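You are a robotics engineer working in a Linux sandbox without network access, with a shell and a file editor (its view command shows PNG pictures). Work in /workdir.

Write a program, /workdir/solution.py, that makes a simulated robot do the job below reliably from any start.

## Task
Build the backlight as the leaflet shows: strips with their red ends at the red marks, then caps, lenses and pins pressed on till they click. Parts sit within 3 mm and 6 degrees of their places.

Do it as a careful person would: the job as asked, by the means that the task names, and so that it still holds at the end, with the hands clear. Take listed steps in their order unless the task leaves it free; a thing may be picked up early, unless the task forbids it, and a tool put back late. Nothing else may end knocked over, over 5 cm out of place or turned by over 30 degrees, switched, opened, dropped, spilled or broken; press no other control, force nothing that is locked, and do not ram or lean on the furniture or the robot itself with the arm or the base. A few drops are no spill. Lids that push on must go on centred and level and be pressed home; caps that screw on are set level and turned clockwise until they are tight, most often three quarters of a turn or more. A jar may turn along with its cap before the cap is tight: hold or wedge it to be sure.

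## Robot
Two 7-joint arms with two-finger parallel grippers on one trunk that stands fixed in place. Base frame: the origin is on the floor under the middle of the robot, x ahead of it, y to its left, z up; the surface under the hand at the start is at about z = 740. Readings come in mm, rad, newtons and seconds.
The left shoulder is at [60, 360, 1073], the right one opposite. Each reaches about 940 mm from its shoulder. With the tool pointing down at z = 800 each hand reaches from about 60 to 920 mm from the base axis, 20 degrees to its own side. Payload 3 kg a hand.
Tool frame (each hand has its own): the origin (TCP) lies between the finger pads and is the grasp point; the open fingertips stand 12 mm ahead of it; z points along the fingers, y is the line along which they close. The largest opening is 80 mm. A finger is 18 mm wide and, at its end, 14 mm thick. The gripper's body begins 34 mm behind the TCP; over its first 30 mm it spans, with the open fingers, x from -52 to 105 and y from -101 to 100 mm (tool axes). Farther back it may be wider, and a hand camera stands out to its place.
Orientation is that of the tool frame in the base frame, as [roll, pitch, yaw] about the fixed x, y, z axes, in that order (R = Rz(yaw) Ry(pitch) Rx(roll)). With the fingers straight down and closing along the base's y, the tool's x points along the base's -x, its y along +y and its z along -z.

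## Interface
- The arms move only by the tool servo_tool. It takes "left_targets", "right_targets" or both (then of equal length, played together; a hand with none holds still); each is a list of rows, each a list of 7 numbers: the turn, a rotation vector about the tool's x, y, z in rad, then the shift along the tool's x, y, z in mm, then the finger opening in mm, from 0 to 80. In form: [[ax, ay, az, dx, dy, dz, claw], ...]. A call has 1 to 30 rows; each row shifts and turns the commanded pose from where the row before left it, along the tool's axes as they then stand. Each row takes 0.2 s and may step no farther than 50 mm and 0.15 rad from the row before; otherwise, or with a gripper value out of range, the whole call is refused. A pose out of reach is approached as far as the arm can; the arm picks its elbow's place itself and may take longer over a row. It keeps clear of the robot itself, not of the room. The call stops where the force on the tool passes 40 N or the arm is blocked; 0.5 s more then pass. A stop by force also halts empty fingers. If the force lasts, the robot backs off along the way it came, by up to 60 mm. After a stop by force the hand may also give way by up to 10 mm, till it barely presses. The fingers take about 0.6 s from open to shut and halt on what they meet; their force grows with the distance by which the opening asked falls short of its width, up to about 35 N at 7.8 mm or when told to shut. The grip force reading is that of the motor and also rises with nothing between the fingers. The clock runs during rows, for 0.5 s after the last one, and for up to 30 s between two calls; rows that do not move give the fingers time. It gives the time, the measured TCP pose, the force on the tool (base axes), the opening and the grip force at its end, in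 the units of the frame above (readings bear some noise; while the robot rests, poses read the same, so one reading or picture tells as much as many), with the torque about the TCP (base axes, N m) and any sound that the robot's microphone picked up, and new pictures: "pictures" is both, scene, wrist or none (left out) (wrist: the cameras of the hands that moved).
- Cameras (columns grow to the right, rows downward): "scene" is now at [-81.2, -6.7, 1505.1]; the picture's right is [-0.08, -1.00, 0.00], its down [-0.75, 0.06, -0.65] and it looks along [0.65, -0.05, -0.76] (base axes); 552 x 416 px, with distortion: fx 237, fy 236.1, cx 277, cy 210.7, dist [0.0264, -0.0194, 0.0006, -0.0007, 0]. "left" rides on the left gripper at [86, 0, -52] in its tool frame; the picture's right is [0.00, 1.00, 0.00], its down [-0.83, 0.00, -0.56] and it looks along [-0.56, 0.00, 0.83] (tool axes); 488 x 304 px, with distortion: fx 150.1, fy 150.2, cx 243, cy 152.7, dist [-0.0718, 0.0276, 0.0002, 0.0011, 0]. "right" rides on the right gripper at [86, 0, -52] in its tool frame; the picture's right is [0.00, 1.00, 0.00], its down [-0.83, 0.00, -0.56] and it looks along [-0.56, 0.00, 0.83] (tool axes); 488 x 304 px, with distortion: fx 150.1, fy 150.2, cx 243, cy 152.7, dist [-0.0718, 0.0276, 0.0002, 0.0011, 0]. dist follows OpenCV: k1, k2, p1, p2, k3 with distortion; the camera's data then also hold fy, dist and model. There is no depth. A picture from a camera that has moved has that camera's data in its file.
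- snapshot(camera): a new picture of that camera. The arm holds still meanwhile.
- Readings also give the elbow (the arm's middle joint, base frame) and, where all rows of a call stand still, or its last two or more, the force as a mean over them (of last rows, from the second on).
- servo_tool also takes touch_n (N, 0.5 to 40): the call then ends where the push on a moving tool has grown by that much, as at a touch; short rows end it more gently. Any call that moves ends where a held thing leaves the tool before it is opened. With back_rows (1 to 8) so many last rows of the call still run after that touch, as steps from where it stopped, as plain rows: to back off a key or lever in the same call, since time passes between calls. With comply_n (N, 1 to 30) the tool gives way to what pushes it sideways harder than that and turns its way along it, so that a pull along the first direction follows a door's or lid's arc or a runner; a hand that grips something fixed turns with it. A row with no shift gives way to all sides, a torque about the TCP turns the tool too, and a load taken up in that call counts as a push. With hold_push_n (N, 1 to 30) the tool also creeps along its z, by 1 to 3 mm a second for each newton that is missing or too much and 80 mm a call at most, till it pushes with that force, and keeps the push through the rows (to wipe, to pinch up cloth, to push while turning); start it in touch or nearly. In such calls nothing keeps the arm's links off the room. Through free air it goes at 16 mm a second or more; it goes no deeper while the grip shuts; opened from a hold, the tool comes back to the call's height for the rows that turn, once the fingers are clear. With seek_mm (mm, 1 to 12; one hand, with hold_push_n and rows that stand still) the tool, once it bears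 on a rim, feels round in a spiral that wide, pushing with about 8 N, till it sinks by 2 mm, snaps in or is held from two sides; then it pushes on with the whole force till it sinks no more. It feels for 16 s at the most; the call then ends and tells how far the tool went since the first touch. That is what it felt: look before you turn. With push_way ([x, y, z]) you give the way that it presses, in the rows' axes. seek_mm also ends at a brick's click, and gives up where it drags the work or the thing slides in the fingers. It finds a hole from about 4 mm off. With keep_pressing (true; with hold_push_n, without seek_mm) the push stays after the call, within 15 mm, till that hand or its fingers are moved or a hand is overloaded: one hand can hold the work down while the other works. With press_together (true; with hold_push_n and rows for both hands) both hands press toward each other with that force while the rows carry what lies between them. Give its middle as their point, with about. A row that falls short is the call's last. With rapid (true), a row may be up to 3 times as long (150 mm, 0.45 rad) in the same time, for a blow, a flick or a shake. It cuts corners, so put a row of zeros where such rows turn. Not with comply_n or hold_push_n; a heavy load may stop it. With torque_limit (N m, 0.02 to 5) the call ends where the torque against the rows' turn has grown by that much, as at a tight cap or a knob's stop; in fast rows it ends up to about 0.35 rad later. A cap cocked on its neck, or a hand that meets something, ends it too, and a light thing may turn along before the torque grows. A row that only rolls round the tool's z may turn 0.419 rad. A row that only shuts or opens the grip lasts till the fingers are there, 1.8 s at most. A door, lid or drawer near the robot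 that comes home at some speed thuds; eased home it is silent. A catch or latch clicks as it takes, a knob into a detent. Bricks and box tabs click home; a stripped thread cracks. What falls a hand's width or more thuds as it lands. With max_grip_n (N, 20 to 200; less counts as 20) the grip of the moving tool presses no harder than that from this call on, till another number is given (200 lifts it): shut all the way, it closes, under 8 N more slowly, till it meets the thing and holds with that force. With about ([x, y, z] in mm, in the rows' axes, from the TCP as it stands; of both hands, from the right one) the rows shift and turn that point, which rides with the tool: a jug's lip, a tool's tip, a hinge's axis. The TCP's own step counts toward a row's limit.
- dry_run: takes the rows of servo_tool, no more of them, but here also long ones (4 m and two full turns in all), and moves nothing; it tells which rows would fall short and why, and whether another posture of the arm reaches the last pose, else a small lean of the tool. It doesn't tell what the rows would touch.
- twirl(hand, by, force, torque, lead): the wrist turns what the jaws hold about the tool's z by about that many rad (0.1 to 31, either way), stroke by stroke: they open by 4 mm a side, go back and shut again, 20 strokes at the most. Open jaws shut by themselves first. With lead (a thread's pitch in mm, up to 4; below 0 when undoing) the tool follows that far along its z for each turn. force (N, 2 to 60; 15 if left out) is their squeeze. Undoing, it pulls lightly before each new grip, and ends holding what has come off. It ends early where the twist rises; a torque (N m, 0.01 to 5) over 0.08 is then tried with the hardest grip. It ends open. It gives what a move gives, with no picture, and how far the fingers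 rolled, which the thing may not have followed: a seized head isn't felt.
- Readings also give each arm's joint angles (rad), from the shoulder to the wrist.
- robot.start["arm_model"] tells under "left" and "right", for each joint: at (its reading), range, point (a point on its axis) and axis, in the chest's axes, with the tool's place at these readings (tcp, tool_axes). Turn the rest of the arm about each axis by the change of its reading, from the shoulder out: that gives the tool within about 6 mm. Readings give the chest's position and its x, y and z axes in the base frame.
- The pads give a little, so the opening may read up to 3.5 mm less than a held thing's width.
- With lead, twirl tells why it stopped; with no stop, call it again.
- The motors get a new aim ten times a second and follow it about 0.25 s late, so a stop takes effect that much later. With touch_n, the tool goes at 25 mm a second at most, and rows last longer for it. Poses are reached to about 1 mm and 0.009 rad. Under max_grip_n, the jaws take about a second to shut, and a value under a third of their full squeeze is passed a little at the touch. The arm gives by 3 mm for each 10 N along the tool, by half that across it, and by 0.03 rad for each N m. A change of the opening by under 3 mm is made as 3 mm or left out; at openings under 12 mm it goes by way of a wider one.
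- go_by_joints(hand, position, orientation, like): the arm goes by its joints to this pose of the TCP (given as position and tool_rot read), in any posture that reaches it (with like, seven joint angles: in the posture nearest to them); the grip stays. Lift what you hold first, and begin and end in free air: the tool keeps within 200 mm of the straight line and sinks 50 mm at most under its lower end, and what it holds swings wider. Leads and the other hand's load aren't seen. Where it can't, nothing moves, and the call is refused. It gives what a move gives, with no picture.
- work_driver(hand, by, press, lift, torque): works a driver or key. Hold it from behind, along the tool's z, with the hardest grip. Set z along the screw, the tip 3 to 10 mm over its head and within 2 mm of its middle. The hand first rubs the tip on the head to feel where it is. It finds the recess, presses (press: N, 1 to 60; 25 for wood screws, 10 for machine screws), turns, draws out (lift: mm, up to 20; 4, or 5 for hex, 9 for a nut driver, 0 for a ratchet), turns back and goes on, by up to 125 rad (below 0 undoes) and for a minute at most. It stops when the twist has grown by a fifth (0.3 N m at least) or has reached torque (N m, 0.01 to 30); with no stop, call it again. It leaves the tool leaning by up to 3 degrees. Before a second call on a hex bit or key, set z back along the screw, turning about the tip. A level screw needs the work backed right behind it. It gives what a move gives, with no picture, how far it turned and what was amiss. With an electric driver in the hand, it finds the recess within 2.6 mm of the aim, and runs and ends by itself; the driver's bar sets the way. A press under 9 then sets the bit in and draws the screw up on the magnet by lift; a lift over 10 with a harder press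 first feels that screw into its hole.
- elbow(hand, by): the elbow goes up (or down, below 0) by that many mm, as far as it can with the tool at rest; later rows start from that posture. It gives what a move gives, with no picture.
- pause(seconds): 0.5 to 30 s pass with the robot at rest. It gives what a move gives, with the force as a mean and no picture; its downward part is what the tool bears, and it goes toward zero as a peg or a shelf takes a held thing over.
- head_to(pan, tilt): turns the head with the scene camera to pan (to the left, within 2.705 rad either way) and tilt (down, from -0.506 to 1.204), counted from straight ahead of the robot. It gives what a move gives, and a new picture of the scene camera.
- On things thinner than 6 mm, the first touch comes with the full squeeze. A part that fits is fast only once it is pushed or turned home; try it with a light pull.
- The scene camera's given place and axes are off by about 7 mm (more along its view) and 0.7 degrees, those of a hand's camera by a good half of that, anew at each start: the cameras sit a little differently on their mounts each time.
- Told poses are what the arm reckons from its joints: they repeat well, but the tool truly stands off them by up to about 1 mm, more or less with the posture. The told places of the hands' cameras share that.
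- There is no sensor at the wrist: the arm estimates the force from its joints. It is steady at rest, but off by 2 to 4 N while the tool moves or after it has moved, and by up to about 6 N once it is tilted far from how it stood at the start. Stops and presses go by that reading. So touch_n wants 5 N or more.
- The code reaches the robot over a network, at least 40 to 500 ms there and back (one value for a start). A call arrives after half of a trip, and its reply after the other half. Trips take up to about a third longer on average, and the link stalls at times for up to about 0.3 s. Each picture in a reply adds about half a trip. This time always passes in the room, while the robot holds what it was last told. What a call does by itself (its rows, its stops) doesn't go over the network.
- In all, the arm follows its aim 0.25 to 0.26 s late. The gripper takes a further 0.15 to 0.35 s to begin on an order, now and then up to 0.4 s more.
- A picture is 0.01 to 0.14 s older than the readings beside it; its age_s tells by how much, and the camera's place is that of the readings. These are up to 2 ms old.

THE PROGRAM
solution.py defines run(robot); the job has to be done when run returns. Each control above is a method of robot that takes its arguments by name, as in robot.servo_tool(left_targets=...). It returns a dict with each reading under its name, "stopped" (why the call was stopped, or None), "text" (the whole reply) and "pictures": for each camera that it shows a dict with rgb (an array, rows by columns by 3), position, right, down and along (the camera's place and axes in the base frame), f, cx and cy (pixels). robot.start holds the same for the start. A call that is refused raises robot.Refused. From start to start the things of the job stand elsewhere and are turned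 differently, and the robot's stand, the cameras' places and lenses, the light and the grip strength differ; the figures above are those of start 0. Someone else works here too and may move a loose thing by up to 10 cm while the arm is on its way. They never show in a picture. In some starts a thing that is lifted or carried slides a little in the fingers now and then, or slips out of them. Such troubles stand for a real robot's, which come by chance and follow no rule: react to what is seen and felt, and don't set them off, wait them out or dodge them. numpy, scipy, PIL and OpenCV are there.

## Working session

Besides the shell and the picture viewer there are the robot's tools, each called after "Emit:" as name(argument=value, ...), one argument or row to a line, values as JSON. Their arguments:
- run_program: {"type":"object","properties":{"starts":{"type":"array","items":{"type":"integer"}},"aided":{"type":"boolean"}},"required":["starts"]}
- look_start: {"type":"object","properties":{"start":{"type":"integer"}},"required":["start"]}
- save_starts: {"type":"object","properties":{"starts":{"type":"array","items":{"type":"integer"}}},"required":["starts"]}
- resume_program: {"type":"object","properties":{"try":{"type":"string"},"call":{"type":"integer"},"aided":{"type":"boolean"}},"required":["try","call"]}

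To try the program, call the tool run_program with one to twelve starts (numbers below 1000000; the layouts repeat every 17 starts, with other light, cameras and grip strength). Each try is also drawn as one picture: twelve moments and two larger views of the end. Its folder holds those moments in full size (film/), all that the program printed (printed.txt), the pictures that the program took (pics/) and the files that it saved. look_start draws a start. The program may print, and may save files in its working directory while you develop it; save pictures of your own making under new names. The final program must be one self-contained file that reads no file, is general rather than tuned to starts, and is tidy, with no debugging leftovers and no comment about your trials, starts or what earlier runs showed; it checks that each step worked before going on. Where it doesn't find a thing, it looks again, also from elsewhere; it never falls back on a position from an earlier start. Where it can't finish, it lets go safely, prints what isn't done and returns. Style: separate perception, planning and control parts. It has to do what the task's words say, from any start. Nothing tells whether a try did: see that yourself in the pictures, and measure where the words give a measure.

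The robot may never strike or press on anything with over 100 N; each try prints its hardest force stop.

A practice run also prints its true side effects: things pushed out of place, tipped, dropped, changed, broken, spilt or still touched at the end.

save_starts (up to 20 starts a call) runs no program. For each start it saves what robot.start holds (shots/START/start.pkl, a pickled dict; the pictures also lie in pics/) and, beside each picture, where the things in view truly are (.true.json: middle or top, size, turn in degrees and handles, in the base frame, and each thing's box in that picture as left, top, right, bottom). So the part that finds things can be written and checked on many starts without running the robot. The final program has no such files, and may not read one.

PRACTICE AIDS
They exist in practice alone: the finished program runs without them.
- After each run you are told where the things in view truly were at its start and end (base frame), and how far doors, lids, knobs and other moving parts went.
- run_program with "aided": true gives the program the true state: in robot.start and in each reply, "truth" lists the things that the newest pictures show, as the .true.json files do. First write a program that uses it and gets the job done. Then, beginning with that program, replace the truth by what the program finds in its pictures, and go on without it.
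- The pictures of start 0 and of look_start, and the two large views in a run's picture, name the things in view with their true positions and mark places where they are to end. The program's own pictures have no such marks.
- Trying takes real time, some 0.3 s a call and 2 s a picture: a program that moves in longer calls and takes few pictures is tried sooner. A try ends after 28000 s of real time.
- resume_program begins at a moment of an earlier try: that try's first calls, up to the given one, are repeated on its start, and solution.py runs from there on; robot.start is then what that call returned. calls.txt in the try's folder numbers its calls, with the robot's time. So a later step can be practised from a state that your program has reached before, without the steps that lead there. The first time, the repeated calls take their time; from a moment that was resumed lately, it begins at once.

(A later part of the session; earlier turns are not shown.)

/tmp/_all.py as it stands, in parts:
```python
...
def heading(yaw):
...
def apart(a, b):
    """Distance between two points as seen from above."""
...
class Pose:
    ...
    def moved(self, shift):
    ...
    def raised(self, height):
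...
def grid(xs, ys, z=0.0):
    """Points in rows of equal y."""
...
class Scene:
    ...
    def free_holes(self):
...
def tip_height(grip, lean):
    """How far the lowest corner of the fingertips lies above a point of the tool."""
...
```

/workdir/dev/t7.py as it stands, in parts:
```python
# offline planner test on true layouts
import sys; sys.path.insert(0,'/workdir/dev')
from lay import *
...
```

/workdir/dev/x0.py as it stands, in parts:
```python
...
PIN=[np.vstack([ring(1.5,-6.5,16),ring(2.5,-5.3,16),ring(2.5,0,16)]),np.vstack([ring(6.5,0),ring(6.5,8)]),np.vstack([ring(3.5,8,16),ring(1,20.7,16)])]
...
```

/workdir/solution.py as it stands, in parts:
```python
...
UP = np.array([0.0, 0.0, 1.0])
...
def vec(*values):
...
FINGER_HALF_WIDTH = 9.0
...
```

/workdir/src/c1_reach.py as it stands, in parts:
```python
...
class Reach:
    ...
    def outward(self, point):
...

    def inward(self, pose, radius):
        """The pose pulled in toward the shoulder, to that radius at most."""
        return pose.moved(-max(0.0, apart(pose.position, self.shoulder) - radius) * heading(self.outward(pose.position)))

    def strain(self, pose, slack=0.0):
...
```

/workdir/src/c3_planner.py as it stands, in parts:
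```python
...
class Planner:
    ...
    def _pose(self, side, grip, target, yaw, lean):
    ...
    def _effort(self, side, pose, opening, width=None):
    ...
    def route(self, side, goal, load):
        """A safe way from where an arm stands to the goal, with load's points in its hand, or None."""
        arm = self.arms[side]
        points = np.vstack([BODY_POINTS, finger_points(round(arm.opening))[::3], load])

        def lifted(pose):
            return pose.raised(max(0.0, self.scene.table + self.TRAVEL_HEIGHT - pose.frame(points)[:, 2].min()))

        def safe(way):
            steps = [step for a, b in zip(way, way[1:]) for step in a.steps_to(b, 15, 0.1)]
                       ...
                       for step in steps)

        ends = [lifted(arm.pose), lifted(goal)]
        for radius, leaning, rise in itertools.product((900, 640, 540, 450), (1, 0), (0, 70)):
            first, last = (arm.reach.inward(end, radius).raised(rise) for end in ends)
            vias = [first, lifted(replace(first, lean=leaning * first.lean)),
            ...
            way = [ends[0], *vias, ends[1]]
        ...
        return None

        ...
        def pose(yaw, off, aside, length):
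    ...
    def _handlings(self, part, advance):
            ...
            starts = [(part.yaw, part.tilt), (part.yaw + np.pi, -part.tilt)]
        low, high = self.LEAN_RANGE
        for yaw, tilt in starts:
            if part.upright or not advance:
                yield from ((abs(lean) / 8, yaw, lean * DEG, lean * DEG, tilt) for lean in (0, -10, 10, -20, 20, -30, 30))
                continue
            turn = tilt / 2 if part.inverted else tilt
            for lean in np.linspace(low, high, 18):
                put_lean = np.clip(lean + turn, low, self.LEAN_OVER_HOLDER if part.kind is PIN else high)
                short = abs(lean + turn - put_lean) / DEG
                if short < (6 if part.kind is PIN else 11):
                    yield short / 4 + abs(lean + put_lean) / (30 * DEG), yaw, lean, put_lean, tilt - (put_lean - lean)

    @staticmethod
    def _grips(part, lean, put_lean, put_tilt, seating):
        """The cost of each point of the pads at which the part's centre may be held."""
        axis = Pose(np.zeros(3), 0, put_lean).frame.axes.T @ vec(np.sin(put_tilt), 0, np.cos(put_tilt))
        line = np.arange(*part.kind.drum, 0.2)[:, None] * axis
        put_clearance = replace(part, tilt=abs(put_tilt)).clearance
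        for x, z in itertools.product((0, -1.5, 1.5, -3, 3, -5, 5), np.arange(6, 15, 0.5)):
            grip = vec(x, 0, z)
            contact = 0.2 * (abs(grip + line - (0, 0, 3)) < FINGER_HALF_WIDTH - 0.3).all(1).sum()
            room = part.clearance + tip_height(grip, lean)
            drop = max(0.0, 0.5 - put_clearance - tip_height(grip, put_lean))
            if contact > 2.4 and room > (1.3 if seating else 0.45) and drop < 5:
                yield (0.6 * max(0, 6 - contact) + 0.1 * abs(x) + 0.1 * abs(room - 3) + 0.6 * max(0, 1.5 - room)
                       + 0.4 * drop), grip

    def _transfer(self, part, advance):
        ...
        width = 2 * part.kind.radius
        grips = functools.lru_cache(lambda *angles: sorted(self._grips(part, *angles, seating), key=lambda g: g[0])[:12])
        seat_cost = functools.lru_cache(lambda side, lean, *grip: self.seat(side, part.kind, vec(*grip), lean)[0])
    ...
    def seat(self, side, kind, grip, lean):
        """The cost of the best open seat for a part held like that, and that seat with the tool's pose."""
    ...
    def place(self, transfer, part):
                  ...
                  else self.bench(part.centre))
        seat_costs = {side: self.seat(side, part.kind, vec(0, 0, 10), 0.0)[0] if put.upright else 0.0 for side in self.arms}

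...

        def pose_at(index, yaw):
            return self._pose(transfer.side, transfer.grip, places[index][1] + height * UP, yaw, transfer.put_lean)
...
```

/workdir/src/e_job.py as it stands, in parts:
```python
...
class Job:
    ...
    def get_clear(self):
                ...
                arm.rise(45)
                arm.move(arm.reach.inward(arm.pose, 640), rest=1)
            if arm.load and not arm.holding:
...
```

```bash
cd /workdir && cat > dev/ed.py <<'E'
def sub(p,a,b,n=1):
    p='/workdir/src/'+p; s=open(p).read(); assert s.count(a)==n,(p,a,s.count(a)); open(p,'w').write(s.replace(a,b))
E
python3 - <<'E'
import sys; sys.path.insert(0,'/workdir/dev')
from ed import sub
sub('c1_reach.py','''    def inward(self, pose, radius):
        """The pose pulled in toward the shoulder, to that radius at most."""
        return pose.moved(-max(0.0, apart(pose.position, self.shoulder) - radius) * heading(self.outward(pose.position)))
''','''    def within(self, pose, farthest, nearest=0.0):
        """The pose moved toward the shoulder or away from it until it lies between those radii."""
        radius = apart(pose.position, self.shoulder)
        return pose.moved((np.clip(radius, nearest, farthest) - radius) * heading(self.outward(pose.position)))
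''')
sub('c3_planner.py','''        for radius, leaning, rise in itertools.product((900, 640, 540, 450), (1, 0), (0, 70)):
            first, last = (arm.reach.inward(end, radius).raised(rise) for end in ends)''','''        for radii, leaning, rise in itertools.product(((900,), (640,), (540, 500), (450,)), (1, 0), (0, 70, 160)):
            first, last = (arm.reach.within(end, *radii).raised(rise) for end in ends)''')
sub('c3_planner.py','reach.inward(','reach.within(')
sub('e_job.py','reach.inward(','reach.within(')
sub('c3_planner.py','''        for x, z in itertools.product((0, -1.5, 1.5, -3, 3, -5, 5), np.arange(6, 15, 0.5)):
            grip = vec(x, 0, z)
            contact = 0.2 * (abs(grip + line - (0, 0, 3)) < FINGER_HALF_WIDTH - 0.3).all(1).sum()
            room = part.clearance + tip_height(grip, lean)
            drop = max(0.0, 0.5 - put_clearance - tip_height(grip, put_lean))
            if contact > 2.4 and room > (1.3 if seating else 0.45) and drop < 5:
                yield (0.6 * max(0, 6 - contact) + 0.1 * abs(x) + 0.1 * abs(room - 3) + 0.6 * max(0, 1.5 - room)
                       + 0.4 * drop), grip
''','''        for x in (0, -1.5, 1.5, -3, 3, -5, 5, -7, 7):
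            grips = []
            for grip in grid([x], [0])[0] + np.arange(6, 15, 0.5)[:, None] * UP:
                contact = 0.2 * (abs(grip + line - (0, 0, 3)) < FINGER_HALF_WIDTH - 0.3).all(1).sum()
                room = part.clearance + tip_height(grip, lean)
                drop = max(0.0, 0.5 - put_clearance - tip_height(grip, put_lean))
                if contact > 2.4 and room > (1.3 if seating else 0.45) and drop < 5:
                    grips.append((0.6 * max(0, 6 - contact) + 0.03 * x * x + 0.1 * abs(room - 3)
                                  + 0.6 * max(0, 1.5 - room) + 0.4 * drop, grip))
            if grips:
                yield min(grips, key=lambda pair: pair[0])
                yield grips[-1]
''')
sub('c3_planner.py','"""The cost of each point of the pads at which the part\'s centre may be held."""','"""Points of the pads at which the part\'s centre may be held, with their costs: the best and the shallowest."""')
sub('c3_planner.py','lambda *angles: sorted(self._grips(part, *angles, seating), key=lambda g: g[0])[:12])','lambda *angles: list(self._grips(part, *angles, seating)))')
s=open('/workdir/src/c3_planner.py').read()
a=s.index('        seat_costs = {side'); b=s.index('        def pose_at(')
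s=s[:a]+'''        low, high = self.LEAN_RANGE

        def effort_at(side, place, yaw, lean):
            return self._effort(side, self._pose(side, vec(0, 0, 12), place + 7.5 * UP, yaw, lean), width + 12)

        @functools.lru_cache(None)
        def onward_cost(side, lean):
            if put.upright:
                return self.seat(side, part.kind, vec(0, 0, 10), lean)[0]
            if part.kind is PIN:
                return min((effort_at(side, hole, yaw, self.LEAN_OVER_HOLDER if lean < 0 else low)
                            for hole in self.scene.free_holes() for yaw in self.YAWS), default=np.inf)
            return 0.0

        @functools.lru_cache(None)
        def next_cost(index, top_toward):
            if put.upright or put.inverted:
                ways = [(yaw, 0.0 if put.upright else low) for yaw in self.YAWS[::4]]
            else:
                ways = [(top_toward, low), (top_toward + np.pi, high)]
            return min(onward_cost(side, lean) + (side != transfer.side) + effort_at(side, places[index][1], yaw, lean)
                       for side in self.arms for yaw, lean in ways)

'''+s[b:]
open('/workdir/src/c3_planner.py','w').write(s)
E
(timeout 570 python3 dev/t7.py 1 2 3 4 5 6 7 8 > /tmp/o1 2>&1 &  timeout 570 python3 dev/t7.py 9 10 12 13 14 15 16 > /tmp/o2 2>&1; wait); cat /tmp/o1 /tmp/o2 | grep -v 'cr 0.0 -> seat .* [01]\.[0-9] [0-3]\.[0-9]s'
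```

```text
== 1
   strip right [ 673. -272.  768.] y-0 l-10 [-1.3   0.    7.39] [501. -53. 760.] y11 l-10 0.0
   strip right [ 673. -322.  768.] y0 l-10 [-1.3   0.    7.39] [ 512. -112.  760.] y11 l-10 0.0
   NO PLAN lens [696.   130.   749.32] 95 0.7
   NO PLAN lens [696.   130.   749.32] 95 0.7
   pin [522. 281. 746.] t90 ll y-145 l10 [ 0.  0. 10.] op 25.0 cr 0.0 -> put t90 [640. 402. 756.] y-105 l10 1.5 2.2s
   pin [640. 400. 746.] t90 ll y-105 l-50 [-3.  0. 11.] op 25.0 cr 0.0 -> put t0 [658. 283. 767.] y-105 l40 2.3 1.2s
   open 1 26
== 2
   strip right [ 655. -222.  768.] y0 l0 [-18.    0.    7.5] [754. -33. 760.] y89 l0 0.3
   strip right [ 691. -322.  768.] y0 l0 [18.   0.   7.5] [694.   4. 760.] y89 l0 0.0
   cap [ 681. -462.  746.] t180 rr y-75 l-50 [-3.   0.  11.5] op 24.0 cr 0.0 -> put t95 [ 675. -568.  755.] y60 l35 1.1 1.2s
   cap [ 680. -560.  746.] t90 rr y60 l0 [0. 0. 9.] op 24.0 cr 0.0 -> put t90 [ 680. -560.  755.] y60 l0 0.0 2.3s
   cap [ 680. -560.  746.] t90 rr y60 l0 [0. 0. 9.] op 24.0 cr 0.0 -> put t90 [ 680. -560.  755.] y60 l0 0.0 2.1s
   cap [ 680. -560.  746.] t90 rr y60 l0 [0. 0. 9.] op 24.0 cr 0.0 -> put t90 [ 680. -560.  755.] y60 l0 0.0 2.1s
   cap [ 680. -560.  746.] t90 rr y60 l0 [0. 0. 9.] op 24.0 cr 0.0 -> put t90 [ 680. -560.  755.] y60 l0 0.0 2.3s
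   cap [ 680. -560.  746.] t90 rr y60 l0 [0. 0. 9.] op 24.0 cr 0.0 -> put t90 [ 680. -560.  755.] y60 l0 0.0 2.1s
   cap [ 680. -560.  746.] t90 rr y60 l0 [0. 0. 9.] op 24.0 cr 0.0 -> put t90 [ 680. -560.  755.] y60 l0 0.0 2.2s
   cap [ 680. -560.  746.] t90 rr y60 l0 [0. 0. 9.] op 24.0 cr 0.0 -> put t90 [ 680. -560.  755.] y60 l0 0.0 2.2s
   cap [ 680. -560.  746.] t90 rr y60 l0 [0. 0. 9.] op 24.0 cr 0.0 -> put t90 [ 680. -560.  755.] y60 l0 0.0 2.2s
   cap [ 680. -560.  746.] t90 rr y60 l0 [0. 0. 9.] op 24.0 cr 0.0 -> put t90 [ 680. -560.  755.] y60 l0 0.0 2.3s
   cap [ 680. -560.  746.] t90 rr y60 l0 [0. 0. 9.] op 24.0 cr 0.0 -> put t90 [ 680. -560.  755.] y60 l0 0.0 2.3s
   cap [ 680. -560.  746.] t90 rr y60 l0 [0. 0. 9.] op 24.0 cr 0.0 -> put t90 [ 680. -560.  755.] y60 l0 0.0 2.3s
   cap [ 680. -560.  746.] t90 rr y60 l0 [0. 0. 9.] op 24.0 cr 0.0 -> put t90 [ 680. -560.  755.] y60 l0 0.0 2.2s
   cap [ 680. -560.  746.] t90 rr y60 l0 [0. 0. 9.] op 24.0 cr 0.0 -> put t90 [ 680. -560.  755.] y60 l0 0.0 2.2s
   cap [ 680. -560.  746.] t90 rr y60 l0 [0. 0. 9.] op 24.0 cr 0.0 -> put t90 [ 680. -560.  755.] y60 l0 0.0 2.2s
   cap [ 680. -560.  746.] t90 rr y60 l0 [0. 0. 9.] op 24.0 cr 0.0 -> put t90 [ 680. -560.  755.] y60 l0 0.0 2.2s
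   cap [ 680. -560.  746.] t90 rr y60 l0 [0. 0. 9.] op 24.0 cr 0.0 -> put t90 [ 680. -560.  755.] y60 l0 0.0 2.2s
   cap [ 680. -560.  746.] t90 rr y60 l0 [0. 0. 9.] op 24.0 cr 0.0 -> put t90 [ 680. -560.  755.] y60 l0 0.0 2.1s
   cap [ 680. -560.  746.] t90 rr y60 l0 [0. 0. 9.] op 24.0 cr 0.0 -> put t90 [ 680. -560.  755.] y60 l0 0.0 2.1s
   cap [ 680. -560.  746.] t90 rr y60 l0 [0. 0. 9.] op 24.0 cr 0.0 -> put t90 [ 680. -560.  755.] y60 l0 0.0 2.1s
   pin [536. 212. 746.] t90 lr y-3 l0 [0.  0.  8.5] op 25.0 cr 0.0 -> put t-90 [520. 200. 755.] y-15 l0 0.2 0.8s
   pin [520. 200. 746.] t90 lr y-15 l0 [0.  0.  8.5] op 25.0 cr 0.0 -> put t-90 [520. 200. 755.] y-15 l0 0.1 0.9s
   pin [742. 398. 746.] t90 ll y-147 l0 [0.  0.  8.5] op 25.0 cr 0.0 -> put t-90 [720. 400. 755.] y-120 l0 0.2 1.0s
   pin [720. 400. 746.] t90 ll y-120 l0 [0.  0.  8.5] op 25.0 cr 0.0 -> put t-90 [720. 400. 755.] y-120 l0 0.0 1.0s
   pin [520. 200. 746.] t90 lr y-15 l0 [0.  0.  8.5] op 25.0 cr 0.0 -> put t-90 [520. 200. 755.] y-15 l0 0.1 0.8s
   pin [720. 400. 746.] t90 ll y-120 l0 [0.  0.  8.5] op 25.0 cr 0.0 -> put t-90 [720. 400. 755.] y-120 l0 0.0 1.1s
   pin [520. 200. 746.] t90 lr y-15 l0 [0.  0.  8.5] op 25.0 cr 0.0 -> put t-90 [520. 200. 755.] y-15 l0 0.1 0.9s
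   pin [720. 400. 746.] t90 ll y-120 l0 [0.  0.  8.5] op 25.0 cr 0.0 -> put t-90 [720. 400. 755.] y-120 l0 0.0 1.1s
   pin [520. 200. 746.] t90 lr y-15 l0 [0.  0.  8.5] op 25.0 cr 0.0 -> put t-90 [520. 200. 755.] y-15 l0 0.1 0.8s
   pin [720. 400. 746.] t90 ll y-120 l0 [0.  0.  8.5] op 25.0 cr 0.0 -> put t-90 [720. 400. 755.] y-120 l0 0.0 1.0s
   pin [520. 200. 746.] t90 lr y-15 l0 [0.  0.  8.5] op 25.0 cr 0.0 -> put t-90 [520. 200. 755.] y-15 l0 0.1 0.8s
   pin [720. 400. 746.] t90 ll y-120 l0 [0.  0.  8.5] op 25.0 cr 0.0 -> put t-90 [720. 400. 755.] y-120 l0 0.0 1.1s
   pin [520. 200. 746.] t90 lr y-15 l0 [0.  0.  8.5] op 25.0 cr 0.0 -> put t-90 [520. 200. 755.] y-15 l0 0.1 0.9s
   pin [720. 400. 746.] t90 ll y-120 l0 [0.  0.  8.5] op 25.0 cr 0.0 -> put t-90 [720. 400. 755.] y-120 l0 0.0 1.2s
   pin [520. 200. 746.] t90 lr y-15 l0 [0.  0.  8.5] op 25.0 cr 0.0 -> put t-90 [520. 200. 755.] y-15 l0 0.1 0.9s
   pin [720. 400. 746.] t90 ll y-120 l0 [0.  0.  8.5] op 25.0 cr 0.0 -> put t-90 [720. 400. 755.] y-120 l0 0.0 1.1s
   pin [520. 200. 746.] t90 lr y-15 l0 [0.  0.  8.5] op 25.0 cr 0.0 -> put t-90 [520. 200. 755.] y-15 l0 0.1 0.9s
   pin [720. 400. 746.] t90 ll y-120 l0 [0.  0.  8.5] op 25.0 cr 0.0 -> put t-90 [720. 400. 755.] y-120 l0 0.0 1.1s
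   pin [520. 200. 746.] t90 lr y-15 l0 [0.  0.  8.5] op 25.0 cr 0.0 -> put t-90 [520. 200. 755.] y-15 l0 0.1 0.9s
   pin [720. 400. 746.] t90 ll y-120 l0 [0.  0.  8.5] op 25.0 cr 0.0 -> put t-90 [720. 400. 755.] y-120 l0 0.0 1.1s
   pin [520. 200. 746.] t90 lr y-15 l0 [0.  0.  8.5] op 25.0 cr 0.0 -> put t-90 [520. 200. 755.] y-15 l0 0.1 0.9s
   pin [720. 400. 746.] t90 ll y-120 l0 [0.  0.  8.5] op 25.0 cr 0.0 -> put t-90 [720. 400. 755.] y-120 l0 0.0 1.2s
   pin [520. 200. 746.] t90 lr y-15 l0 [0.  0.  8.5] op 25.0 cr 0.0 -> put t-90 [520. 200. 755.] y-15 l0 0.1 1.1s
   pin [720. 400. 746.] t90 ll y-120 l0 [0.  0.  8.5] op 25.0 cr 0.0 -> put t-90 [720. 400. 755.] y-120 l0 0.0 1.2s
   pin [520. 200. 746.] t90 lr y-15 l0 [0.  0.  8.5] op 25.0 cr 0.0 -> put t-90 [520. 200. 755.] y-15 l0 0.1 1.0s
   open 3 87
== 3
   cap [ 523. -375.  746.] t180 rr y90 l35 [ 0.   0.  13.5] op 24.0 cr 0.0 -> put t-95 [ 523. -470.  755.] y75 l-50 0.9 1.0s
   cap [ 520. -480.  746.] t90 rr y75 l35 [ 1.5  0.  11. ] op 24.0 cr 0.0 -> put t-5 [ 442. -231.  755.] y75 l-50 3.4 4.6s
   lens [672. 276. 744.] t180 ll y-90 l0 [-7.   0.   9.5] op 30.0 cr 0.0 -> put t180 [760. 487. 754.] y-90 l0 1.9 1.7s
   lens [691. 461. 744.] t180 ll y-90 l35 [ 3.   0.  12.5] op 30.0 cr 0.0 -> put t-95 [680. 548. 755.] y-90 l-50 0.8 1.2s
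   lens [760. 480. 744.] t180 ll y-90 l35 [ 3.   0.  12.5] op 30.0 cr 0.0 -> put t-95 [763. 549. 755.] y-75 l-50 0.8 1.2s
   lens [680. 560. 749.] t90 ll y-90 l35 [-1.5  0.  10. ] op 30.0 cr 0.0 -> put t-5 [680. 553. 755.] y-90 l-50 1.2 1.2s
   lens [760. 560. 749.] t90 ll y-75 l35 [-1.5  0.  10. ] op 30.0 cr 0.0 -> put t-5 [760. 553. 755.] y-90 l-50 1.2 1.2s
   pin [460. 218. 746.] t90 lr y11 l0 [0.  0.  8.5] op 25.0 cr 0.0 -> put t90 [440. 240. 755.] y30 l0 1.3 1.6s
   pin [440. 240. 746.] t90 ll y-150 l35 [ 1.5  0.  10.5] op 25.0 cr 0.0 -> put t-5 [607. 386. 767.] y-105 l-50 1.1 1.1s
   pin [458. 338. 746.] t90 ll y-25 l-10 [ 0.  0. 10.] op 25.0 cr 0.0 -> put t-90 [520. 318. 756.] y-90 l-10 1.8 2.2s
   pin [520. 320. 746.] t90 ll y-90 l35 [ 1.5  0.  10.5] op 25.0 cr 0.0 -> put t-5 [609. 386. 767.] y-90 l-50 1.2 1.1s
   open 0 38
== 4
   cap [ 814. -434.  746.] t85 rr y35 l0 [0.  0.  8.5] op 24.0 cr 0.0 -> put t85 [ 760. -560.  755.] y-105 l0 1.4 1.0s
   cap [ 760. -560.  746.] t90 rr y-105 l0 [0. 0. 9.] op 24.0 cr 0.0 -> put t90 [ 760. -560.  755.] y-105 l0 0.0 1.4s
   cap [ 760. -560.  746.] t90 rr y-105 l0 [0. 0. 9.] op 24.0 cr 0.0 -> put t90 [ 760. -560.  755.] y-105 l0 0.0 1.4s
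   cap [ 760. -560.  746.] t90 rr y-105 l0 [0. 0. 9.] op 24.0 cr 0.0 -> put t90 [ 760. -560.  755.] y-105 l0 0.0 1.4s
   cap [ 760. -560.  746.] t90 rr y-105 l0 [0. 0. 9.] op 24.0 cr 0.0 -> put t90 [ 760. -560.  755.] y-105 l0 0.0 1.4s
   cap [ 760. -560.  746.] t90 rr y-105 l0 [0. 0. 9.] op 24.0 cr 0.0 -> put t90 [ 760. -560.  755.] y-105 l0 0.0 1.4s
   cap [ 760. -560.  746.] t90 rr y-105 l0 [0. 0. 9.] op 24.0 cr 0.0 -> put t90 [ 760. -560.  755.] y-105 l0 0.0 1.4s
   cap [ 760. -560.  746.] t90 rr y-105 l0 [0. 0. 9.] op 24.0 cr 0.0 -> put t90 [ 760. -560.  755.] y-105 l0 0.0 1.3s
   cap [ 760. -560.  746.] t90 rr y-105 l0 [0. 0. 9.] op 24.0 cr 0.0 -> put t90 [ 760. -560.  755.] y-105 l0 0.0 1.3s
   cap [ 760. -560.  746.] t90 rr y-105 l0 [0. 0. 9.] op 24.0 cr 0.0 -> put t90 [ 760. -560.  755.] y-105 l0 0.0 1.4s
   cap [ 760. -560.  746.] t90 rr y-105 l0 [0. 0. 9.] op 24.0 cr 0.0 -> put t90 [ 760. -560.  755.] y-105 l0 0.0 1.4s
   cap [ 760. -560.  746.] t90 rr y-105 l0 [0. 0. 9.] op 24.0 cr 0.0 -> put t90 [ 760. -560.  755.] y-105 l0 0.0 1.4s
   cap [ 760. -560.  746.] t90 rr y-105 l0 [0. 0. 9.] op 24.0 cr 0.0 -> put t90 [ 760. -560.  755.] y-105 l0 0.0 1.3s
   cap [ 760. -560.  746.] t90 rr y-105 l0 [0. 0. 9.] op 24.0 cr 0.0 -> put t90 [ 760. -560.  755.] y-105 l0 0.0 1.4s
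   cap [ 760. -560.  746.] t90 rr y-105 l0 [0. 0. 9.] op 24.0 cr 0.0 -> put t90 [ 760. -560.  755.] y-105 l0 0.0 1.4s
   cap [ 760. -560.  746.] t90 rr y-105 l0 [0. 0. 9.] op 24.0 cr 0.0 -> put t90 [ 760. -560.  755.] y-105 l0 0.0 1.4s
   cap [ 760. -560.  746.] t90 rr y-105 l0 [0. 0. 9.] op 24.0 cr 0.0 -> put t90 [ 760. -560.  755.] y-105 l0 0.0 1.3s
   cap [ 760. -560.  746.] t90 rr y-105 l0 [0. 0. 9.] op 24.0 cr 0.0 -> put t90 [ 760. -560.  755.] y-105 l0 0.0 1.3s
   cap [ 760. -560.  746.] t90 rr y-105 l0 [0. 0. 9.] op 24.0 cr 0.0 -> put t90 [ 760. -560.  755.] y-105 l0 0.0 1.4s
   cap [ 760. -560.  746.] t90 rr y-105 l0 [0. 0. 9.] op 24.0 cr 0.0 -> put t90 [ 760. -560.  755.] y-105 l0 0.0 1.4s
   pin [485. 110. 746.] t90 lr y-25 l0 [0.  0.  8.5] op 25.0 cr 0.0 -> put t90 [480. 120. 755.] y135 l0 0.4 0.9s
   pin [507. 190. 746.] t90 lr y108 l0 [0.  0.  8.5] op 25.0 cr 0.0 -> put t90 [520. 200. 755.] y150 l0 0.2 0.8s
   pin [520. 200. 746.] t90 lr y-30 l0 [0.  0.  8.5] op 25.0 cr 0.0 -> put t-90 [520. 200. 755.] y-30 l0 0.0 0.8s
   pin [480. 120. 746.] t90 lr y-45 l0 [0.  0.  8.5] op 25.0 cr 0.0 -> put t-90 [480. 120. 755.] y210 l0 0.7 1.1s
   pin [520. 200. 746.] t90 lr y-30 l0 [0.  0.  8.5] op 25.0 cr 0.0 -> put t-90 [520. 200. 755.] y-30 l0 0.0 0.8s
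   pin [480. 120. 746.] t90 ll y-150 l35 [ 1.5  0.  10.5] op 25.0 cr 0.0 -> put t-5 [654. 237. 767.] y-120 l-50 0.3 0.9s
   pin [520. 200. 746.] t90 lr y-30 l0 [0.  0.  8.5] op 25.0 cr 0.0 -> put t-90 [520. 200. 755.] y-30 l0 0.0 0.9s
   pin [520. 200. 746.] t90 lr y-30 l0 [0.  0.  8.5] op 25.0 cr 0.0 -> put t-90 [520. 200. 755.] y-30 l0 0.0 0.8s
   pin [520. 200. 746.] t90 lr y-30 l0 [0.  0.  8.5] op 25.0 cr 0.0 -> put t-90 [520. 200. 755.] y-30 l0 0.0 0.9s
   pin [520. 200. 746.] t90 lr y-30 l0 [0.  0.  8.5] op 25.0 cr 0.0 -> put t-90 [520. 200. 755.] y-30 l0 0.0 0.9s
   pin [520. 200. 746.] t90 lr y-30 l0 [0.  0.  8.5] op 25.0 cr 0.0 -> put t-90 [520. 200. 755.] y-30 l0 0.0 0.9s
   pin [520. 200. 746.] t90 lr y-30 l0 [0.  0.  8.5] op 25.0 cr 0.0 -> put t-90 [520. 200. 755.] y-30 l0 0.0 0.9s
   pin [520. 200. 746.] t90 lr y-30 l0 [0.  0.  8.5] op 25.0 cr 0.0 -> put t-90 [520. 200. 755.] y-30 l0 0.0 0.8s
   pin [520. 200. 746.] t90 lr y-30 l0 [0.  0.  8.5] op 25.0 cr 0.0 -> put t-90 [520. 200. 755.] y-30 l0 0.0 0.9s
   pin [520. 200. 746.] t90 lr y-30 l0 [0.  0.  8.5] op 25.0 cr 0.0 -> put t-90 [520. 200. 755.] y-30 l0 0.0 0.9s
   pin [520. 200. 746.] t90 lr y-30 l0 [0.  0.  8.5] op 25.0 cr 0.0 -> put t-90 [520. 200. 755.] y-30 l0 0.0 0.8s
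   pin [520. 200. 746.] t90 lr y-30 l0 [0.  0.  8.5] op 25.0 cr 0.0 -> put t-90 [520. 200. 755.] y-30 l0 0.0 0.8s
   pin [520. 200. 746.] t90 lr y-30 l0 [0.  0.  8.5] op 25.0 cr 0.0 -> put t-90 [520. 200. 755.] y-30 l0 0.0 0.8s
   pin [520. 200. 746.] t90 lr y-30 l0 [0.  0.  8.5] op 25.0 cr 0.0 -> put t-90 [520. 200. 755.] y-30 l0 0.0 0.8s
   pin [520. 200. 746.] t90 lr y-30 l0 [0.  0.  8.5] op 25.0 cr 0.0 -> put t-90 [520. 200. 755.] y-30 l0 0.0 0.8s
   pin [520. 200. 746.] t90 lr y-30 l0 [0.  0.  8.5] op 25.0 cr 0.0 -> put t-90 [520. 200. 755.] y-30 l0 0.0 0.8s
   pin [520. 200. 746.] t90 lr y-30 l0 [0.  0.  8.5] op 25.0 cr 0.0 -> put t-90 [520. 200. 755.] y-30 l0 0.0 0.9s
   pin [520. 200. 746.] t90 lr y-30 l0 [0.  0.  8.5] op 25.0 cr 0.0 -> put t-90 [520. 200. 755.] y-30 l0 0.0 0.9s
   pin [520. 200. 746.] t90 lr y-30 l0 [0.  0.  8.5] op 25.0 cr 0.0 -> put t-90 [520. 200. 755.] y-30 l0 0.0 0.8s
   open 2 63
== 5
   pin [442.  76. 746.] t90 lr y19 l0 [0.  0.  8.5] op 25.0 cr 0.0 -> put t-90 [440. 120. 755.] y60 l0 1.6 2.0s
   pin [440. 120. 746.] t90 ll y-120 l-50 [-3.  0. 11.] op 25.0 cr 0.0 -> put t0 [606. 285. 767.] y-105 l40 1.0 0.6s
   pin [457. 221. 746.] t90 lr y22 l0 [0.  0.  8.5] op 25.0 cr 0.0 -> put t90 [440. 240. 755.] y15 l0 1.2 1.8s
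   pin [440. 240. 746.] t90 ll y-165 l35 [ 1.5  0.  10.5] op 25.0 cr 0.0 -> put t-5 [602. 335. 767.] y105 l-50 1.0 1.2s
   open 0 22
== 6
   pin [493. 221. 746.] t90 ll y-105 l35 [ 1.5  0.  10.5] op 25.0 cr 0.0 -> put t-5 [607. 236. 767.] y-105 l-50 0.7 0.8s
   pin [613. 341. 749.] t64 ll y-96 l30 [-1.5  0.  13. ] op 25.0 cr 1.0 -> put t0 [609. 239. 768.] y-90 l-34 1.8 1.0s
   open 0 20
== 7
   strip right [ 718. -426.  768.] y-1 l0 [0.  0.  7.5] [ 526. -217.  760.] y174 l0 2.2
   cap [ 527. -570.  746.] t0 rr y-15 l-10 [ 0.  0. 10.] op 24.0 cr 0.0 -> seat [404. -81. 768.] y90 l-10 2.0 1.5s
   NO PLAN pin [618. 274. 748.] 120 0.6
   NO PLAN pin [618. 274. 748.] 120 0.5
   open 1 18
== 8
   strip left [ 576. -161.  768.] y4 l0 [0.  0.  7.5] [612.  79. 760.] y8 l0 0.0
   strip left [ 579. -211.  768.] y4 l0 [0.  0.  7.5] [620.  20. 760.] y8 l0 0.0
   lens [627. 174. 744.] t180 ll y-105 l30 [ 3.  0. 12.] op 30.0 cr 0.0 -> put t-100 [560. 229. 755.] y-90 l-50 0.8 1.1s
   lens [560. 240. 749.] t90 ll y-90 l35 [-1.5  0.  10. ] op 30.0 cr 0.0 -> put t-5 [557. 234. 755.] y-120 l-50 2.2 1.5s
   pin [456. 199. 746.] t90 lr y28 l0 [0.  0.  8.5] op 25.0 cr 0.0 -> put t-90 [440. 200. 755.] y-15 l0 0.3 0.8s
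   pin [440. 200. 746.] t90 lr y-15 l0 [0.  0.  8.5] op 25.0 cr 0.0 -> put t-90 [440. 200. 755.] y-15 l0 0.1 0.8s
   pin [538. 306. 746.] t90 ll y-56 l0 [0.  0.  8.5] op 25.0 cr 0.0 -> put t-90 [680. 400. 755.] y-60 l0 1.5 1.4s
   pin [440. 200. 746.] t90 lr y-15 l0 [0.  0.  8.5] op 25.0 cr 0.0 -> put t-90 [440. 200. 755.] y-15 l0 0.1 0.8s
   pin [680. 400. 746.] t90 ll y120 l-50 [-3.  0. 11.] op 25.0 cr 0.0 -> put t0 [629. 244. 767.] y-90 l40 1.4 1.0s
   pin [440. 200. 746.] t90 lr y-15 l0 [0.  0.  8.5] op 25.0 cr 0.0 -> put t-90 [440. 200. 755.] y-15 l0 0.1 0.8s
   pin [440. 200. 746.] t90 lr y-15 l0 [0.  0.  8.5] op 25.0 cr 0.0 -> put t-90 [440. 200. 755.] y-15 l0 0.1 0.8s
   pin [440. 200. 746.] t90 lr y-15 l0 [0.  0.  8.5] op 25.0 cr 0.0 -> put t-90 [440. 200. 755.] y-15 l0 0.1 0.8s
   pin [440. 200. 746.] t90 lr y-15 l0 [0.  0.  8.5] op 25.0 cr 0.0 -> put t-90 [440. 200. 755.] y-15 l0 0.1 0.8s
   pin [440. 200. 746.] t90 lr y-15 l0 [0.  0.  8.5] op 25.0 cr 0.0 -> put t-90 [440. 200. 755.] y-15 l0 0.1 0.9s
   pin [440. 200. 746.] t90 lr y-15 l0 [0.  0.  8.5] op 25.0 cr 0.0 -> put t-90 [440. 200. 755.] y-15 l0 0.1 0.8s
   pin [440. 200. 746.] t90 lr y-15 l0 [0.  0.  8.5] op 25.0 cr 0.0 -> put t-90 [440. 200. 755.] y-15 l0 0.1 0.8s
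   pin [440. 200. 746.] t90 lr y-15 l0 [0.  0.  8.5] op 25.0 cr 0.0 -> put t-90 [440. 200. 755.] y-15 l0 0.1 0.8s
   pin [440. 200. 746.] t90 lr y-15 l0 [0.  0.  8.5] op 25.0 cr 0.0 -> put t-90 [440. 200. 755.] y-15 l0 0.1 0.8s
   pin [440. 200. 746.] t90 lr y-15 l0 [0.  0.  8.5] op 25.0 cr 0.0 -> put t-90 [440. 200. 755.] y-15 l0 0.1 0.8s
   pin [440. 200. 746.] t90 lr y-15 l0 [0.  0.  8.5] op 25.0 cr 0.0 -> put t-90 [440. 200. 755.] y-15 l0 0.1 0.8s
   pin [440. 200. 746.] t90 lr y-15 l0 [0.  0.  8.5] op 25.0 cr 0.0 -> put t-90 [440. 200. 755.] y-15 l0 0.1 0.8s
   pin [440. 200. 746.] t90 lr y-15 l0 [0.  0.  8.5] op 25.0 cr 0.0 -> put t-90 [440. 200. 755.] y-15 l0 0.1 0.8s
   pin [440. 200. 746.] t90 lr y-15 l0 [0.  0.  8.5] op 25.0 cr 0.0 -> put t-90 [440. 200. 755.] y-15 l0 0.1 0.9s
   pin [440. 200. 746.] t90 lr y-15 l0 [0.  0.  8.5] op 25.0 cr 0.0 -> put t-90 [440. 200. 755.] y-15 l0 0.1 0.9s
   pin [440. 200. 746.] t90 lr y-15 l0 [0.  0.  8.5] op 25.0 cr 0.0 -> put t-90 [440. 200. 755.] y-15 l0 0.1 0.9s
   pin [440. 200. 746.] t90 lr y-15 l0 [0.  0.  8.5] op 25.0 cr 0.0 -> put t-90 [440. 200. 755.] y-15 l0 0.1 0.9s
   pin [440. 200. 746.] t90 lr y-15 l0 [0.  0.  8.5] op 25.0 cr 0.0 -> put t-90 [440. 200. 755.] y-15 l0 0.1 0.9s
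   pin [440. 200. 746.] t90 lr y-15 l0 [0.  0.  8.5] op 25.0 cr 0.0 -> put t-90 [440. 200. 755.] y-15 l0 0.1 0.9s
   open 1 40
== 9
   strip left [ 552. -246.  768.] y3 l0 [0.  0.  7.5] [606. -20. 760.] y2 l0 0.0
   strip right [ 555. -296.  768.] y3 l-10 [-1.3   0.    7.39] [608. -80. 760.] y2 l-10 0.0
   strip right [ 557. -346.  768.] y3 l-10 [-1.3   0.    7.39] [ 610. -140.  760.] y2 l-10 0.0
   NO PLAN lens [764.  347.  744.1] 0 4.2
   NO PLAN lens [764.  347.  744.1] 0 4.2
   NO PLAN pin [661.  334.  746.5] 90 0.7
   NO PLAN pin [661.  334.  746.5] 90 0.6
   open 2 30
== 10
   lens [664. 400. 744.] t180 ll y-105 l35 [ 3.   0.  12.5] op 30.0 cr 0.0 -> put t-95 [720. 468. 755.] y-90 l-50 0.8 1.2s
   lens [720. 480. 749.] t90 ll y-90 l35 [-1.5  0.  10. ] op 30.0 cr 0.0 -> put t-5 [722. 474. 755.] y-75 l-50 0.9 1.1s
   pin [438. 260. 746.] t90 ll y61 l-50 [-3.  0. 11.] op 25.0 cr 0.0 -> put t0 [636. 296. 767.] y-90 l40 0.7 0.7s
   pin [659. 438. 746.] t90 ll y-70 l0 [0.  0.  8.5] op 25.0 cr 0.0 -> put t-90 [680. 440. 755.] y-75 l0 0.2 1.1s
   pin [680. 440. 746.] t90 ll y-75 l0 [0.  0.  8.5] op 25.0 cr 0.0 -> put t-90 [680. 440. 755.] y-75 l0 0.0 1.1s
   pin [680. 440. 746.] t90 ll y-75 l0 [0.  0.  8.5] op 25.0 cr 0.0 -> put t-90 [680. 440. 755.] y-75 l0 0.0 1.1s
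   pin [680. 440. 746.] t90 ll y-75 l0 [0.  0.  8.5] op 25.0 cr 0.0 -> put t-90 [680. 440. 755.] y-75 l0 0.0 1.1s
   pin [680. 440. 746.] t90 ll y-75 l0 [0.  0.  8.5] op 25.0 cr 0.0 -> put t-90 [680. 440. 755.] y-75 l0 0.0 1.1s
   pin [680. 440. 746.] t90 ll y-75 l0 [0.  0.  8.5] op 25.0 cr 0.0 -> put t-90 [680. 440. 755.] y-75 l0 0.0 1.1s
   pin [680. 440. 746.] t90 ll y-75 l0 [0.  0.  8.5] op 25.0 cr 0.0 -> put t-90 [680. 440. 755.] y-75 l0 0.0 1.1s
   pin [680. 440. 746.] t90 ll y-75 l0 [0.  0.  8.5] op 25.0 cr 0.0 -> put t-90 [680. 440. 755.] y-75 l0 0.0 1.0s
   pin [680. 440. 746.] t90 ll y-75 l0 [0.  0.  8.5] op 25.0 cr 0.0 -> put t-90 [680. 440. 755.] y-75 l0 0.0 1.1s
   pin [680. 440. 746.] t90 ll y-75 l0 [0.  0.  8.5] op 25.0 cr 0.0 -> put t-90 [680. 440. 755.] y-75 l0 0.0 1.1s
   pin [680. 440. 746.] t90 ll y-75 l0 [0.  0.  8.5] op 25.0 cr 0.0 -> put t-90 [680. 440. 755.] y-75 l0 0.0 1.1s
   pin [680. 440. 746.] t90 ll y-75 l0 [0.  0.  8.5] op 25.0 cr 0.0 -> put t-90 [680. 440. 755.] y-75 l0 0.0 1.1s
   pin [680. 440. 746.] t90 ll y-75 l0 [0.  0.  8.5] op 25.0 cr 0.0 -> put t-90 [680. 440. 755.] y-75 l0 0.0 1.1s
   pin [680. 440. 746.] t90 ll y-75 l0 [0.  0.  8.5] op 25.0 cr 0.0 -> put t-90 [680. 440. 755.] y-75 l0 0.0 1.1s
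   pin [680. 440. 746.] t90 ll y-75 l0 [0.  0.  8.5] op 25.0 cr 0.0 -> put t-90 [680. 440. 755.] y-75 l0 0.0 1.1s
   pin [680. 440. 746.] t90 ll y-75 l0 [0.  0.  8.5] op 25.0 cr 0.0 -> put t-90 [680. 440. 755.] y-75 l0 0.0 1.1s
   pin [680. 440. 746.] t90 ll y-75 l0 [0.  0.  8.5] op 25.0 cr 0.0 -> put t-90 [680. 440. 755.] y-75 l0 0.0 1.1s
   pin [680. 440. 746.] t90 ll y-75 l0 [0.  0.  8.5] op 25.0 cr 0.0 -> put t-90 [680. 440. 755.] y-75 l0 0.0 1.1s
   pin [680. 440. 746.] t90 ll y-75 l0 [0.  0.  8.5] op 25.0 cr 0.0 -> put t-90 [680. 440. 755.] y-75 l0 0.0 1.1s
   pin [680. 440. 746.] t90 ll y-75 l0 [0.  0.  8.5] op 25.0 cr 0.0 -> put t-90 [680. 440. 755.] y-75 l0 0.0 1.1s
   pin [680. 440. 746.] t90 ll y-75 l0 [0.  0.  8.5] op 25.0 cr 0.0 -> put t-90 [680. 440. 755.] y-75 l0 0.0 1.0s
   pin [680. 440. 746.] t90 ll y-75 l0 [0.  0.  8.5] op 25.0 cr 0.0 -> put t-90 [680. 440. 755.] y-75 l0 0.0 1.0s
   pin [680. 440. 746.] t90 ll y-75 l0 [0.  0.  8.5] op 25.0 cr 0.0 -> put t-90 [680. 440. 755.] y-75 l0 0.0 1.0s
   open 1 46
== 12
   lens [635. 349. 744.] t180 ll y-90 l35 [ 3.   0.  12.5] op 30.0 cr 0.0 -> put t-95 [640. 428. 755.] y-90 l-50 0.8 0.8s
   lens [640. 440. 749.] t90 ll y-90 l35 [-1.5  0.  10. ] op 30.0 cr 0.0 -> put t-5 [680. 433. 755.] y-90 l-50 2.0 2.4s
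   pin [511. 184. 746.] t90 lr y-1 l0 [0.  0.  8.5] op 25.0 cr 0.0 -> put t90 [440. 200. 755.] y-15 l0 0.7 0.8s
   pin [440. 200. 746.] t90 lr y-15 l0 [0.  0.  8.5] op 25.0 cr 0.0 -> put t90 [440. 200. 755.] y-15 l0 0.0 0.9s
   pin [505. 242. 746.] t90 lr y70 l0 [0.  0.  8.5] op 25.0 cr 0.0 -> put t-90 [520. 240. 755.] y0 l0 0.3 0.9s
   pin [520. 240. 746.] t90 lr y0 l0 [0.  0.  8.5] op 25.0 cr 0.0 -> put t-90 [520. 240. 755.] y0 l0 0.1 0.9s
   pin [440. 200. 746.] t90 lr y-15 l0 [0.  0.  8.5] op 25.0 cr 0.0 -> put t90 [440. 200. 755.] y-15 l0 0.0 0.9s
   pin [520. 240. 746.] t90 lr y0 l0 [0.  0.  8.5] op 25.0 cr 0.0 -> put t-90 [520. 240. 755.] y0 l0 0.1 0.9s
   pin [440. 200. 746.] t90 lr y-15 l0 [0.  0.  8.5] op 25.0 cr 0.0 -> put t90 [440. 200. 755.] y-15 l0 0.0 0.9s
   pin [520. 240. 746.] t90 lr y0 l0 [0.  0.  8.5] op 25.0 cr 0.0 -> put t-90 [520. 240. 755.] y0 l0 0.1 1.0s
   pin [440. 200. 746.] t90 lr y-15 l0 [0.  0.  8.5] op 25.0 cr 0.0 -> put t90 [440. 200. 755.] y-15 l0 0.0 0.9s
   pin [520. 240. 746.] t90 lr y0 l0 [0.  0.  8.5] op 25.0 cr 0.0 -> put t-90 [520. 240. 755.] y0 l0 0.1 0.9s
   pin [440. 200. 746.] t90 lr y-15 l0 [0.  0.  8.5] op 25.0 cr 0.0 -> put t90 [440. 200. 755.] y-15 l0 0.0 0.9s
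   pin [520. 240. 746.] t90 lr y0 l0 [0.  0.  8.5] op 25.0 cr 0.0 -> put t-90 [520. 240. 755.] y0 l0 0.1 0.9s
   pin [440. 200. 746.] t90 lr y-15 l0 [0.  0.  8.5] op 25.0 cr 0.0 -> put t90 [440. 200. 755.] y-15 l0 0.0 0.9s
   pin [520. 240. 746.] t90 lr y0 l0 [0.  0.  8.5] op 25.0 cr 0.0 -> put t-90 [520. 240. 755.] y0 l0 0.1 1.0s
   pin [440. 200. 746.] t90 lr y-15 l0 [0.  0.  8.5] op 25.0 cr 0.0 -> put t90 [440. 200. 755.] y-15 l0 0.0 1.0s
   pin [520. 240. 746.] t90 lr y0 l0 [0.  0.  8.5] op 25.0 cr 0.0 -> put t-90 [520. 240. 755.] y0 l0 0.1 1.0s
   pin [440. 200. 746.] t90 lr y-15 l0 [0.  0.  8.5] op 25.0 cr 0.0 -> put t90 [440. 200. 755.] y-15 l0 0.0 1.1s
   pin [520. 240. 746.] t90 lr y0 l0 [0.  0.  8.5] op 25.0 cr 0.0 -> put t-90 [520. 240. 755.] y0 l0 0.1 1.0s
   pin [440. 200. 746.] t90 lr y-15 l0 [0.  0.  8.5] op 25.0 cr 0.0 -> put t90 [440. 200. 755.] y-15 l0 0.0 1.0s
   pin [520. 240. 746.] t90 lr y0 l0 [0.  0.  8.5] op 25.0 cr 0.0 -> put t-90 [520. 240. 755.] y0 l0 0.1 1.0s
   pin [440. 200. 746.] t90 lr y-15 l0 [0.  0.  8.5] op 25.0 cr 0.0 -> put t90 [440. 200. 755.] y-15 l0 0.0 1.0s
   pin [520. 240. 746.] t90 lr y0 l0 [0.  0.  8.5] op 25.0 cr 0.0 -> put t-90 [520. 240. 755.] y0 l0 0.1 1.0s
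   pin [440. 200. 746.] t90 lr y-15 l0 [0.  0.  8.5] op 25.0 cr 0.0 -> put t90 [440. 200. 755.] y-15 l0 0.0 1.0s
   pin [520. 240. 746.] t90 lr y0 l0 [0.  0.  8.5] op 25.0 cr 0.0 -> put t-90 [520. 240. 755.] y0 l0 0.1 1.1s
   pin [440. 200. 746.] t90 lr y-15 l0 [0.  0.  8.5] op 25.0 cr 0.0 -> put t90 [440. 200. 755.] y-15 l0 0.0 1.0s
   open 2 44
== 13
   lens [723. 176. 744.] t180 ll y-105 l0 [0.  0.  9.5] op 30.0 cr 0.0 -> put t180 [720. 400. 754.] y-105 l0 1.9 1.1s
   lens [720. 400. 744.] t180 ll y-105 l35 [ 3.   0.  12.5] op 30.0 cr 0.0 -> put t-95 [717. 429. 755.] y-105 l-50 0.3 0.8s
   lens [720. 440. 749.] t90 ll y-105 l35 [-1.5  0.  10. ] op 30.0 cr 0.0 -> put t-5 [718. 434. 755.] y-105 l-50 1.0 1.1s
   NO PLAN pin [641.  190.  746.5] 90 0.6
   pin [471. 206. 746.] t90 ll y-104 l35 [ 1.5  0.  10.5] op 25.0 cr 0.0 -> put t-5 [607. 286. 767.] y-105 l-50 1.0 0.8s
   NO PLAN pin [641.  190.  746.5] 90 0.6
   open 1 23
== 14
   NO PLAN cap [ 818.   -451.    746.46] 85 0.6
   NO PLAN cap [ 818.   -451.    746.46] 85 0.5
   NO PLAN lens [802. 195. 749.] 90 0.5
   NO PLAN lens [802. 195. 749.] 90 0.5
   pin [561. 227. 746.] t90 ll y-27 l-50 [-3.  0. 11.] op 25.0 cr 0.0 -> put t0 [707. 254. 767.] y-75 l40 1.2 1.3s
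   pin [631. 395. 746.] t90 ll y1 l-45 [-3.  0. 11.] op 25.0 cr 0.0 -> put t4 [707. 254. 767.] y-75 l41 1.5 1.1s
   open 2 23
== 15
   pin [558. 236. 746.] t90 lr y34 l0 [0.  0.  8.5] op 25.0 cr 0.0 -> put t90 [520. 240. 755.] y165 l0 0.6 0.9s
   pin [520. 240. 746.] t90 lr y-15 l0 [0.  0.  8.5] op 25.0 cr 0.0 -> put t-90 [520. 240. 755.] y-15 l0 0.1 0.9s
   pin [412. 287. 746.] t90 lr y-26 l0 [0.  0.  8.5] op 25.0 cr 0.0 -> put t-90 [400. 240. 755.] y120 l0 0.7 1.2s
   pin [400. 240. 746.] t90 ll y-60 l-45 [-3.  0. 11.] op 25.0 cr 0.0 -> put t4 [609. 254. 767.] y-90 l41 0.9 0.8s
   pin [520. 240. 746.] t90 lr y-15 l0 [0.  0.  8.5] op 25.0 cr 0.0 -> put t-90 [520. 240. 755.] y-15 l0 0.1 0.9s
   pin [520. 240. 746.] t90 lr y-15 l0 [0.  0.  8.5] op 25.0 cr 0.0 -> put t-90 [520. 240. 755.] y-15 l0 0.1 0.9s
   pin [520. 240. 746.] t90 lr y-15 l0 [0.  0.  8.5] op 25.0 cr 0.0 -> put t-90 [520. 240. 755.] y-15 l0 0.1 0.9s
   pin [520. 240. 746.] t90 lr y-15 l0 [0.  0.  8.5] op 25.0 cr 0.0 -> put t-90 [520. 240. 755.] y-15 l0 0.1 0.9s
   pin [520. 240. 746.] t90 lr y-15 l0 [0.  0.  8.5] op 25.0 cr 0.0 -> put t-90 [520. 240. 755.] y-15 l0 0.1 0.9s
   pin [520. 240. 746.] t90 lr y-15 l0 [0.  0.  8.5] op 25.0 cr 0.0 -> put t-90 [520. 240. 755.] y-15 l0 0.1 0.9s
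   pin [520. 240. 746.] t90 lr y-15 l0 [0.  0.  8.5] op 25.0 cr 0.0 -> put t-90 [520. 240. 755.] y-15 l0 0.1 0.9s
   pin [520. 240. 746.] t90 lr y-15 l0 [0.  0.  8.5] op 25.0 cr 0.0 -> put t-90 [520. 240. 755.] y-15 l0 0.1 0.9s
   pin [520. 240. 746.] t90 lr y-15 l0 [0.  0.  8.5] op 25.0 cr 0.0 -> put t-90 [520. 240. 755.] y-15 l0 0.1 0.9s
   pin [520. 240. 746.] t90 lr y-15 l0 [0.  0.  8.5] op 25.0 cr 0.0 -> put t-90 [520. 240. 755.] y-15 l0 0.1 0.9s
   pin [520. 240. 746.] t90 lr y-15 l0 [0.  0.  8.5] op 25.0 cr 0.0 -> put t-90 [520. 240. 755.] y-15 l0 0.1 0.9s
   pin [520. 240. 746.] t90 lr y-15 l0 [0.  0.  8.5] op 25.0 cr 0.0 -> put t-90 [520. 240. 755.] y-15 l0 0.1 0.9s
   pin [520. 240. 746.] t90 lr y-15 l0 [0.  0.  8.5] op 25.0 cr 0.0 -> put t-90 [520. 240. 755.] y-15 l0 0.1 0.9s
   pin [520. 240. 746.] t90 lr y-15 l0 [0.  0.  8.5] op 25.0 cr 0.0 -> put t-90 [520. 240. 755.] y-15 l0 0.1 0.8s
   pin [520. 240. 746.] t90 lr y-15 l0 [0.  0.  8.5] op 25.0 cr 0.0 -> put t-90 [520. 240. 755.] y-15 l0 0.1 0.9s
   pin [520. 240. 746.] t90 lr y-15 l0 [0.  0.  8.5] op 25.0 cr 0.0 -> put t-90 [520. 240. 755.] y-15 l0 0.1 0.9s
   pin [520. 240. 746.] t90 lr y-15 l0 [0.  0.  8.5] op 25.0 cr 0.0 -> put t-90 [520. 240. 755.] y-15 l0 0.1 0.9s
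   pin [520. 240. 746.] t90 lr y-15 l0 [0.  0.  8.5] op 25.0 cr 0.0 -> put t-90 [520. 240. 755.] y-15 l0 0.1 1.0s
   pin [520. 240. 746.] t90 lr y-15 l0 [0.  0.  8.5] op 25.0 cr 0.0 -> put t-90 [520. 240. 755.] y-15 l0 0.1 0.9s
   pin [520. 240. 746.] t90 lr y-15 l0 [0.  0.  8.5] op 25.0 cr 0.0 -> put t-90 [520. 240. 755.] y-15 l0 0.1 0.9s
   open 1 38
== 16
   strip right [ 691. -322.  768.] y180 l0 [-18.    0.    7.5] [772. -25. 760.] y86 l0 1.2
   cap [ 618. -466.  746.] t0 rr y60 l30 [ 3.  0. 11.] op 24.0 cr 0.0 -> seat [780. 108. 770.] y60 l30 1.4 4.8s
   NO PLAN lens [699. 202. 749.] 90 0.6
   NO PLAN lens [699. 202. 749.] 90 0.6
   pin [488. 180. 746.] t90 lr y-23 l0 [0.  0.  8.5] op 25.0 cr 0.0 -> put t-90 [480. 160. 755.] y120 l0 0.5 1.0s
   pin [480. 160. 746.] t90 ll y-60 l-50 [-3.  0. 11.] op 25.0 cr 0.0 -> put t0 [609. 254. 767.] y-90 l40 0.9 0.6s
   pin [482. 277. 746.] t90 ll y91 l-50 [-3.   0.  12.5] op 25.0 cr 0.0 -> put t0 [612. 255. 767.] y-105 l40 1.9 0.9s
   open 1 26
```

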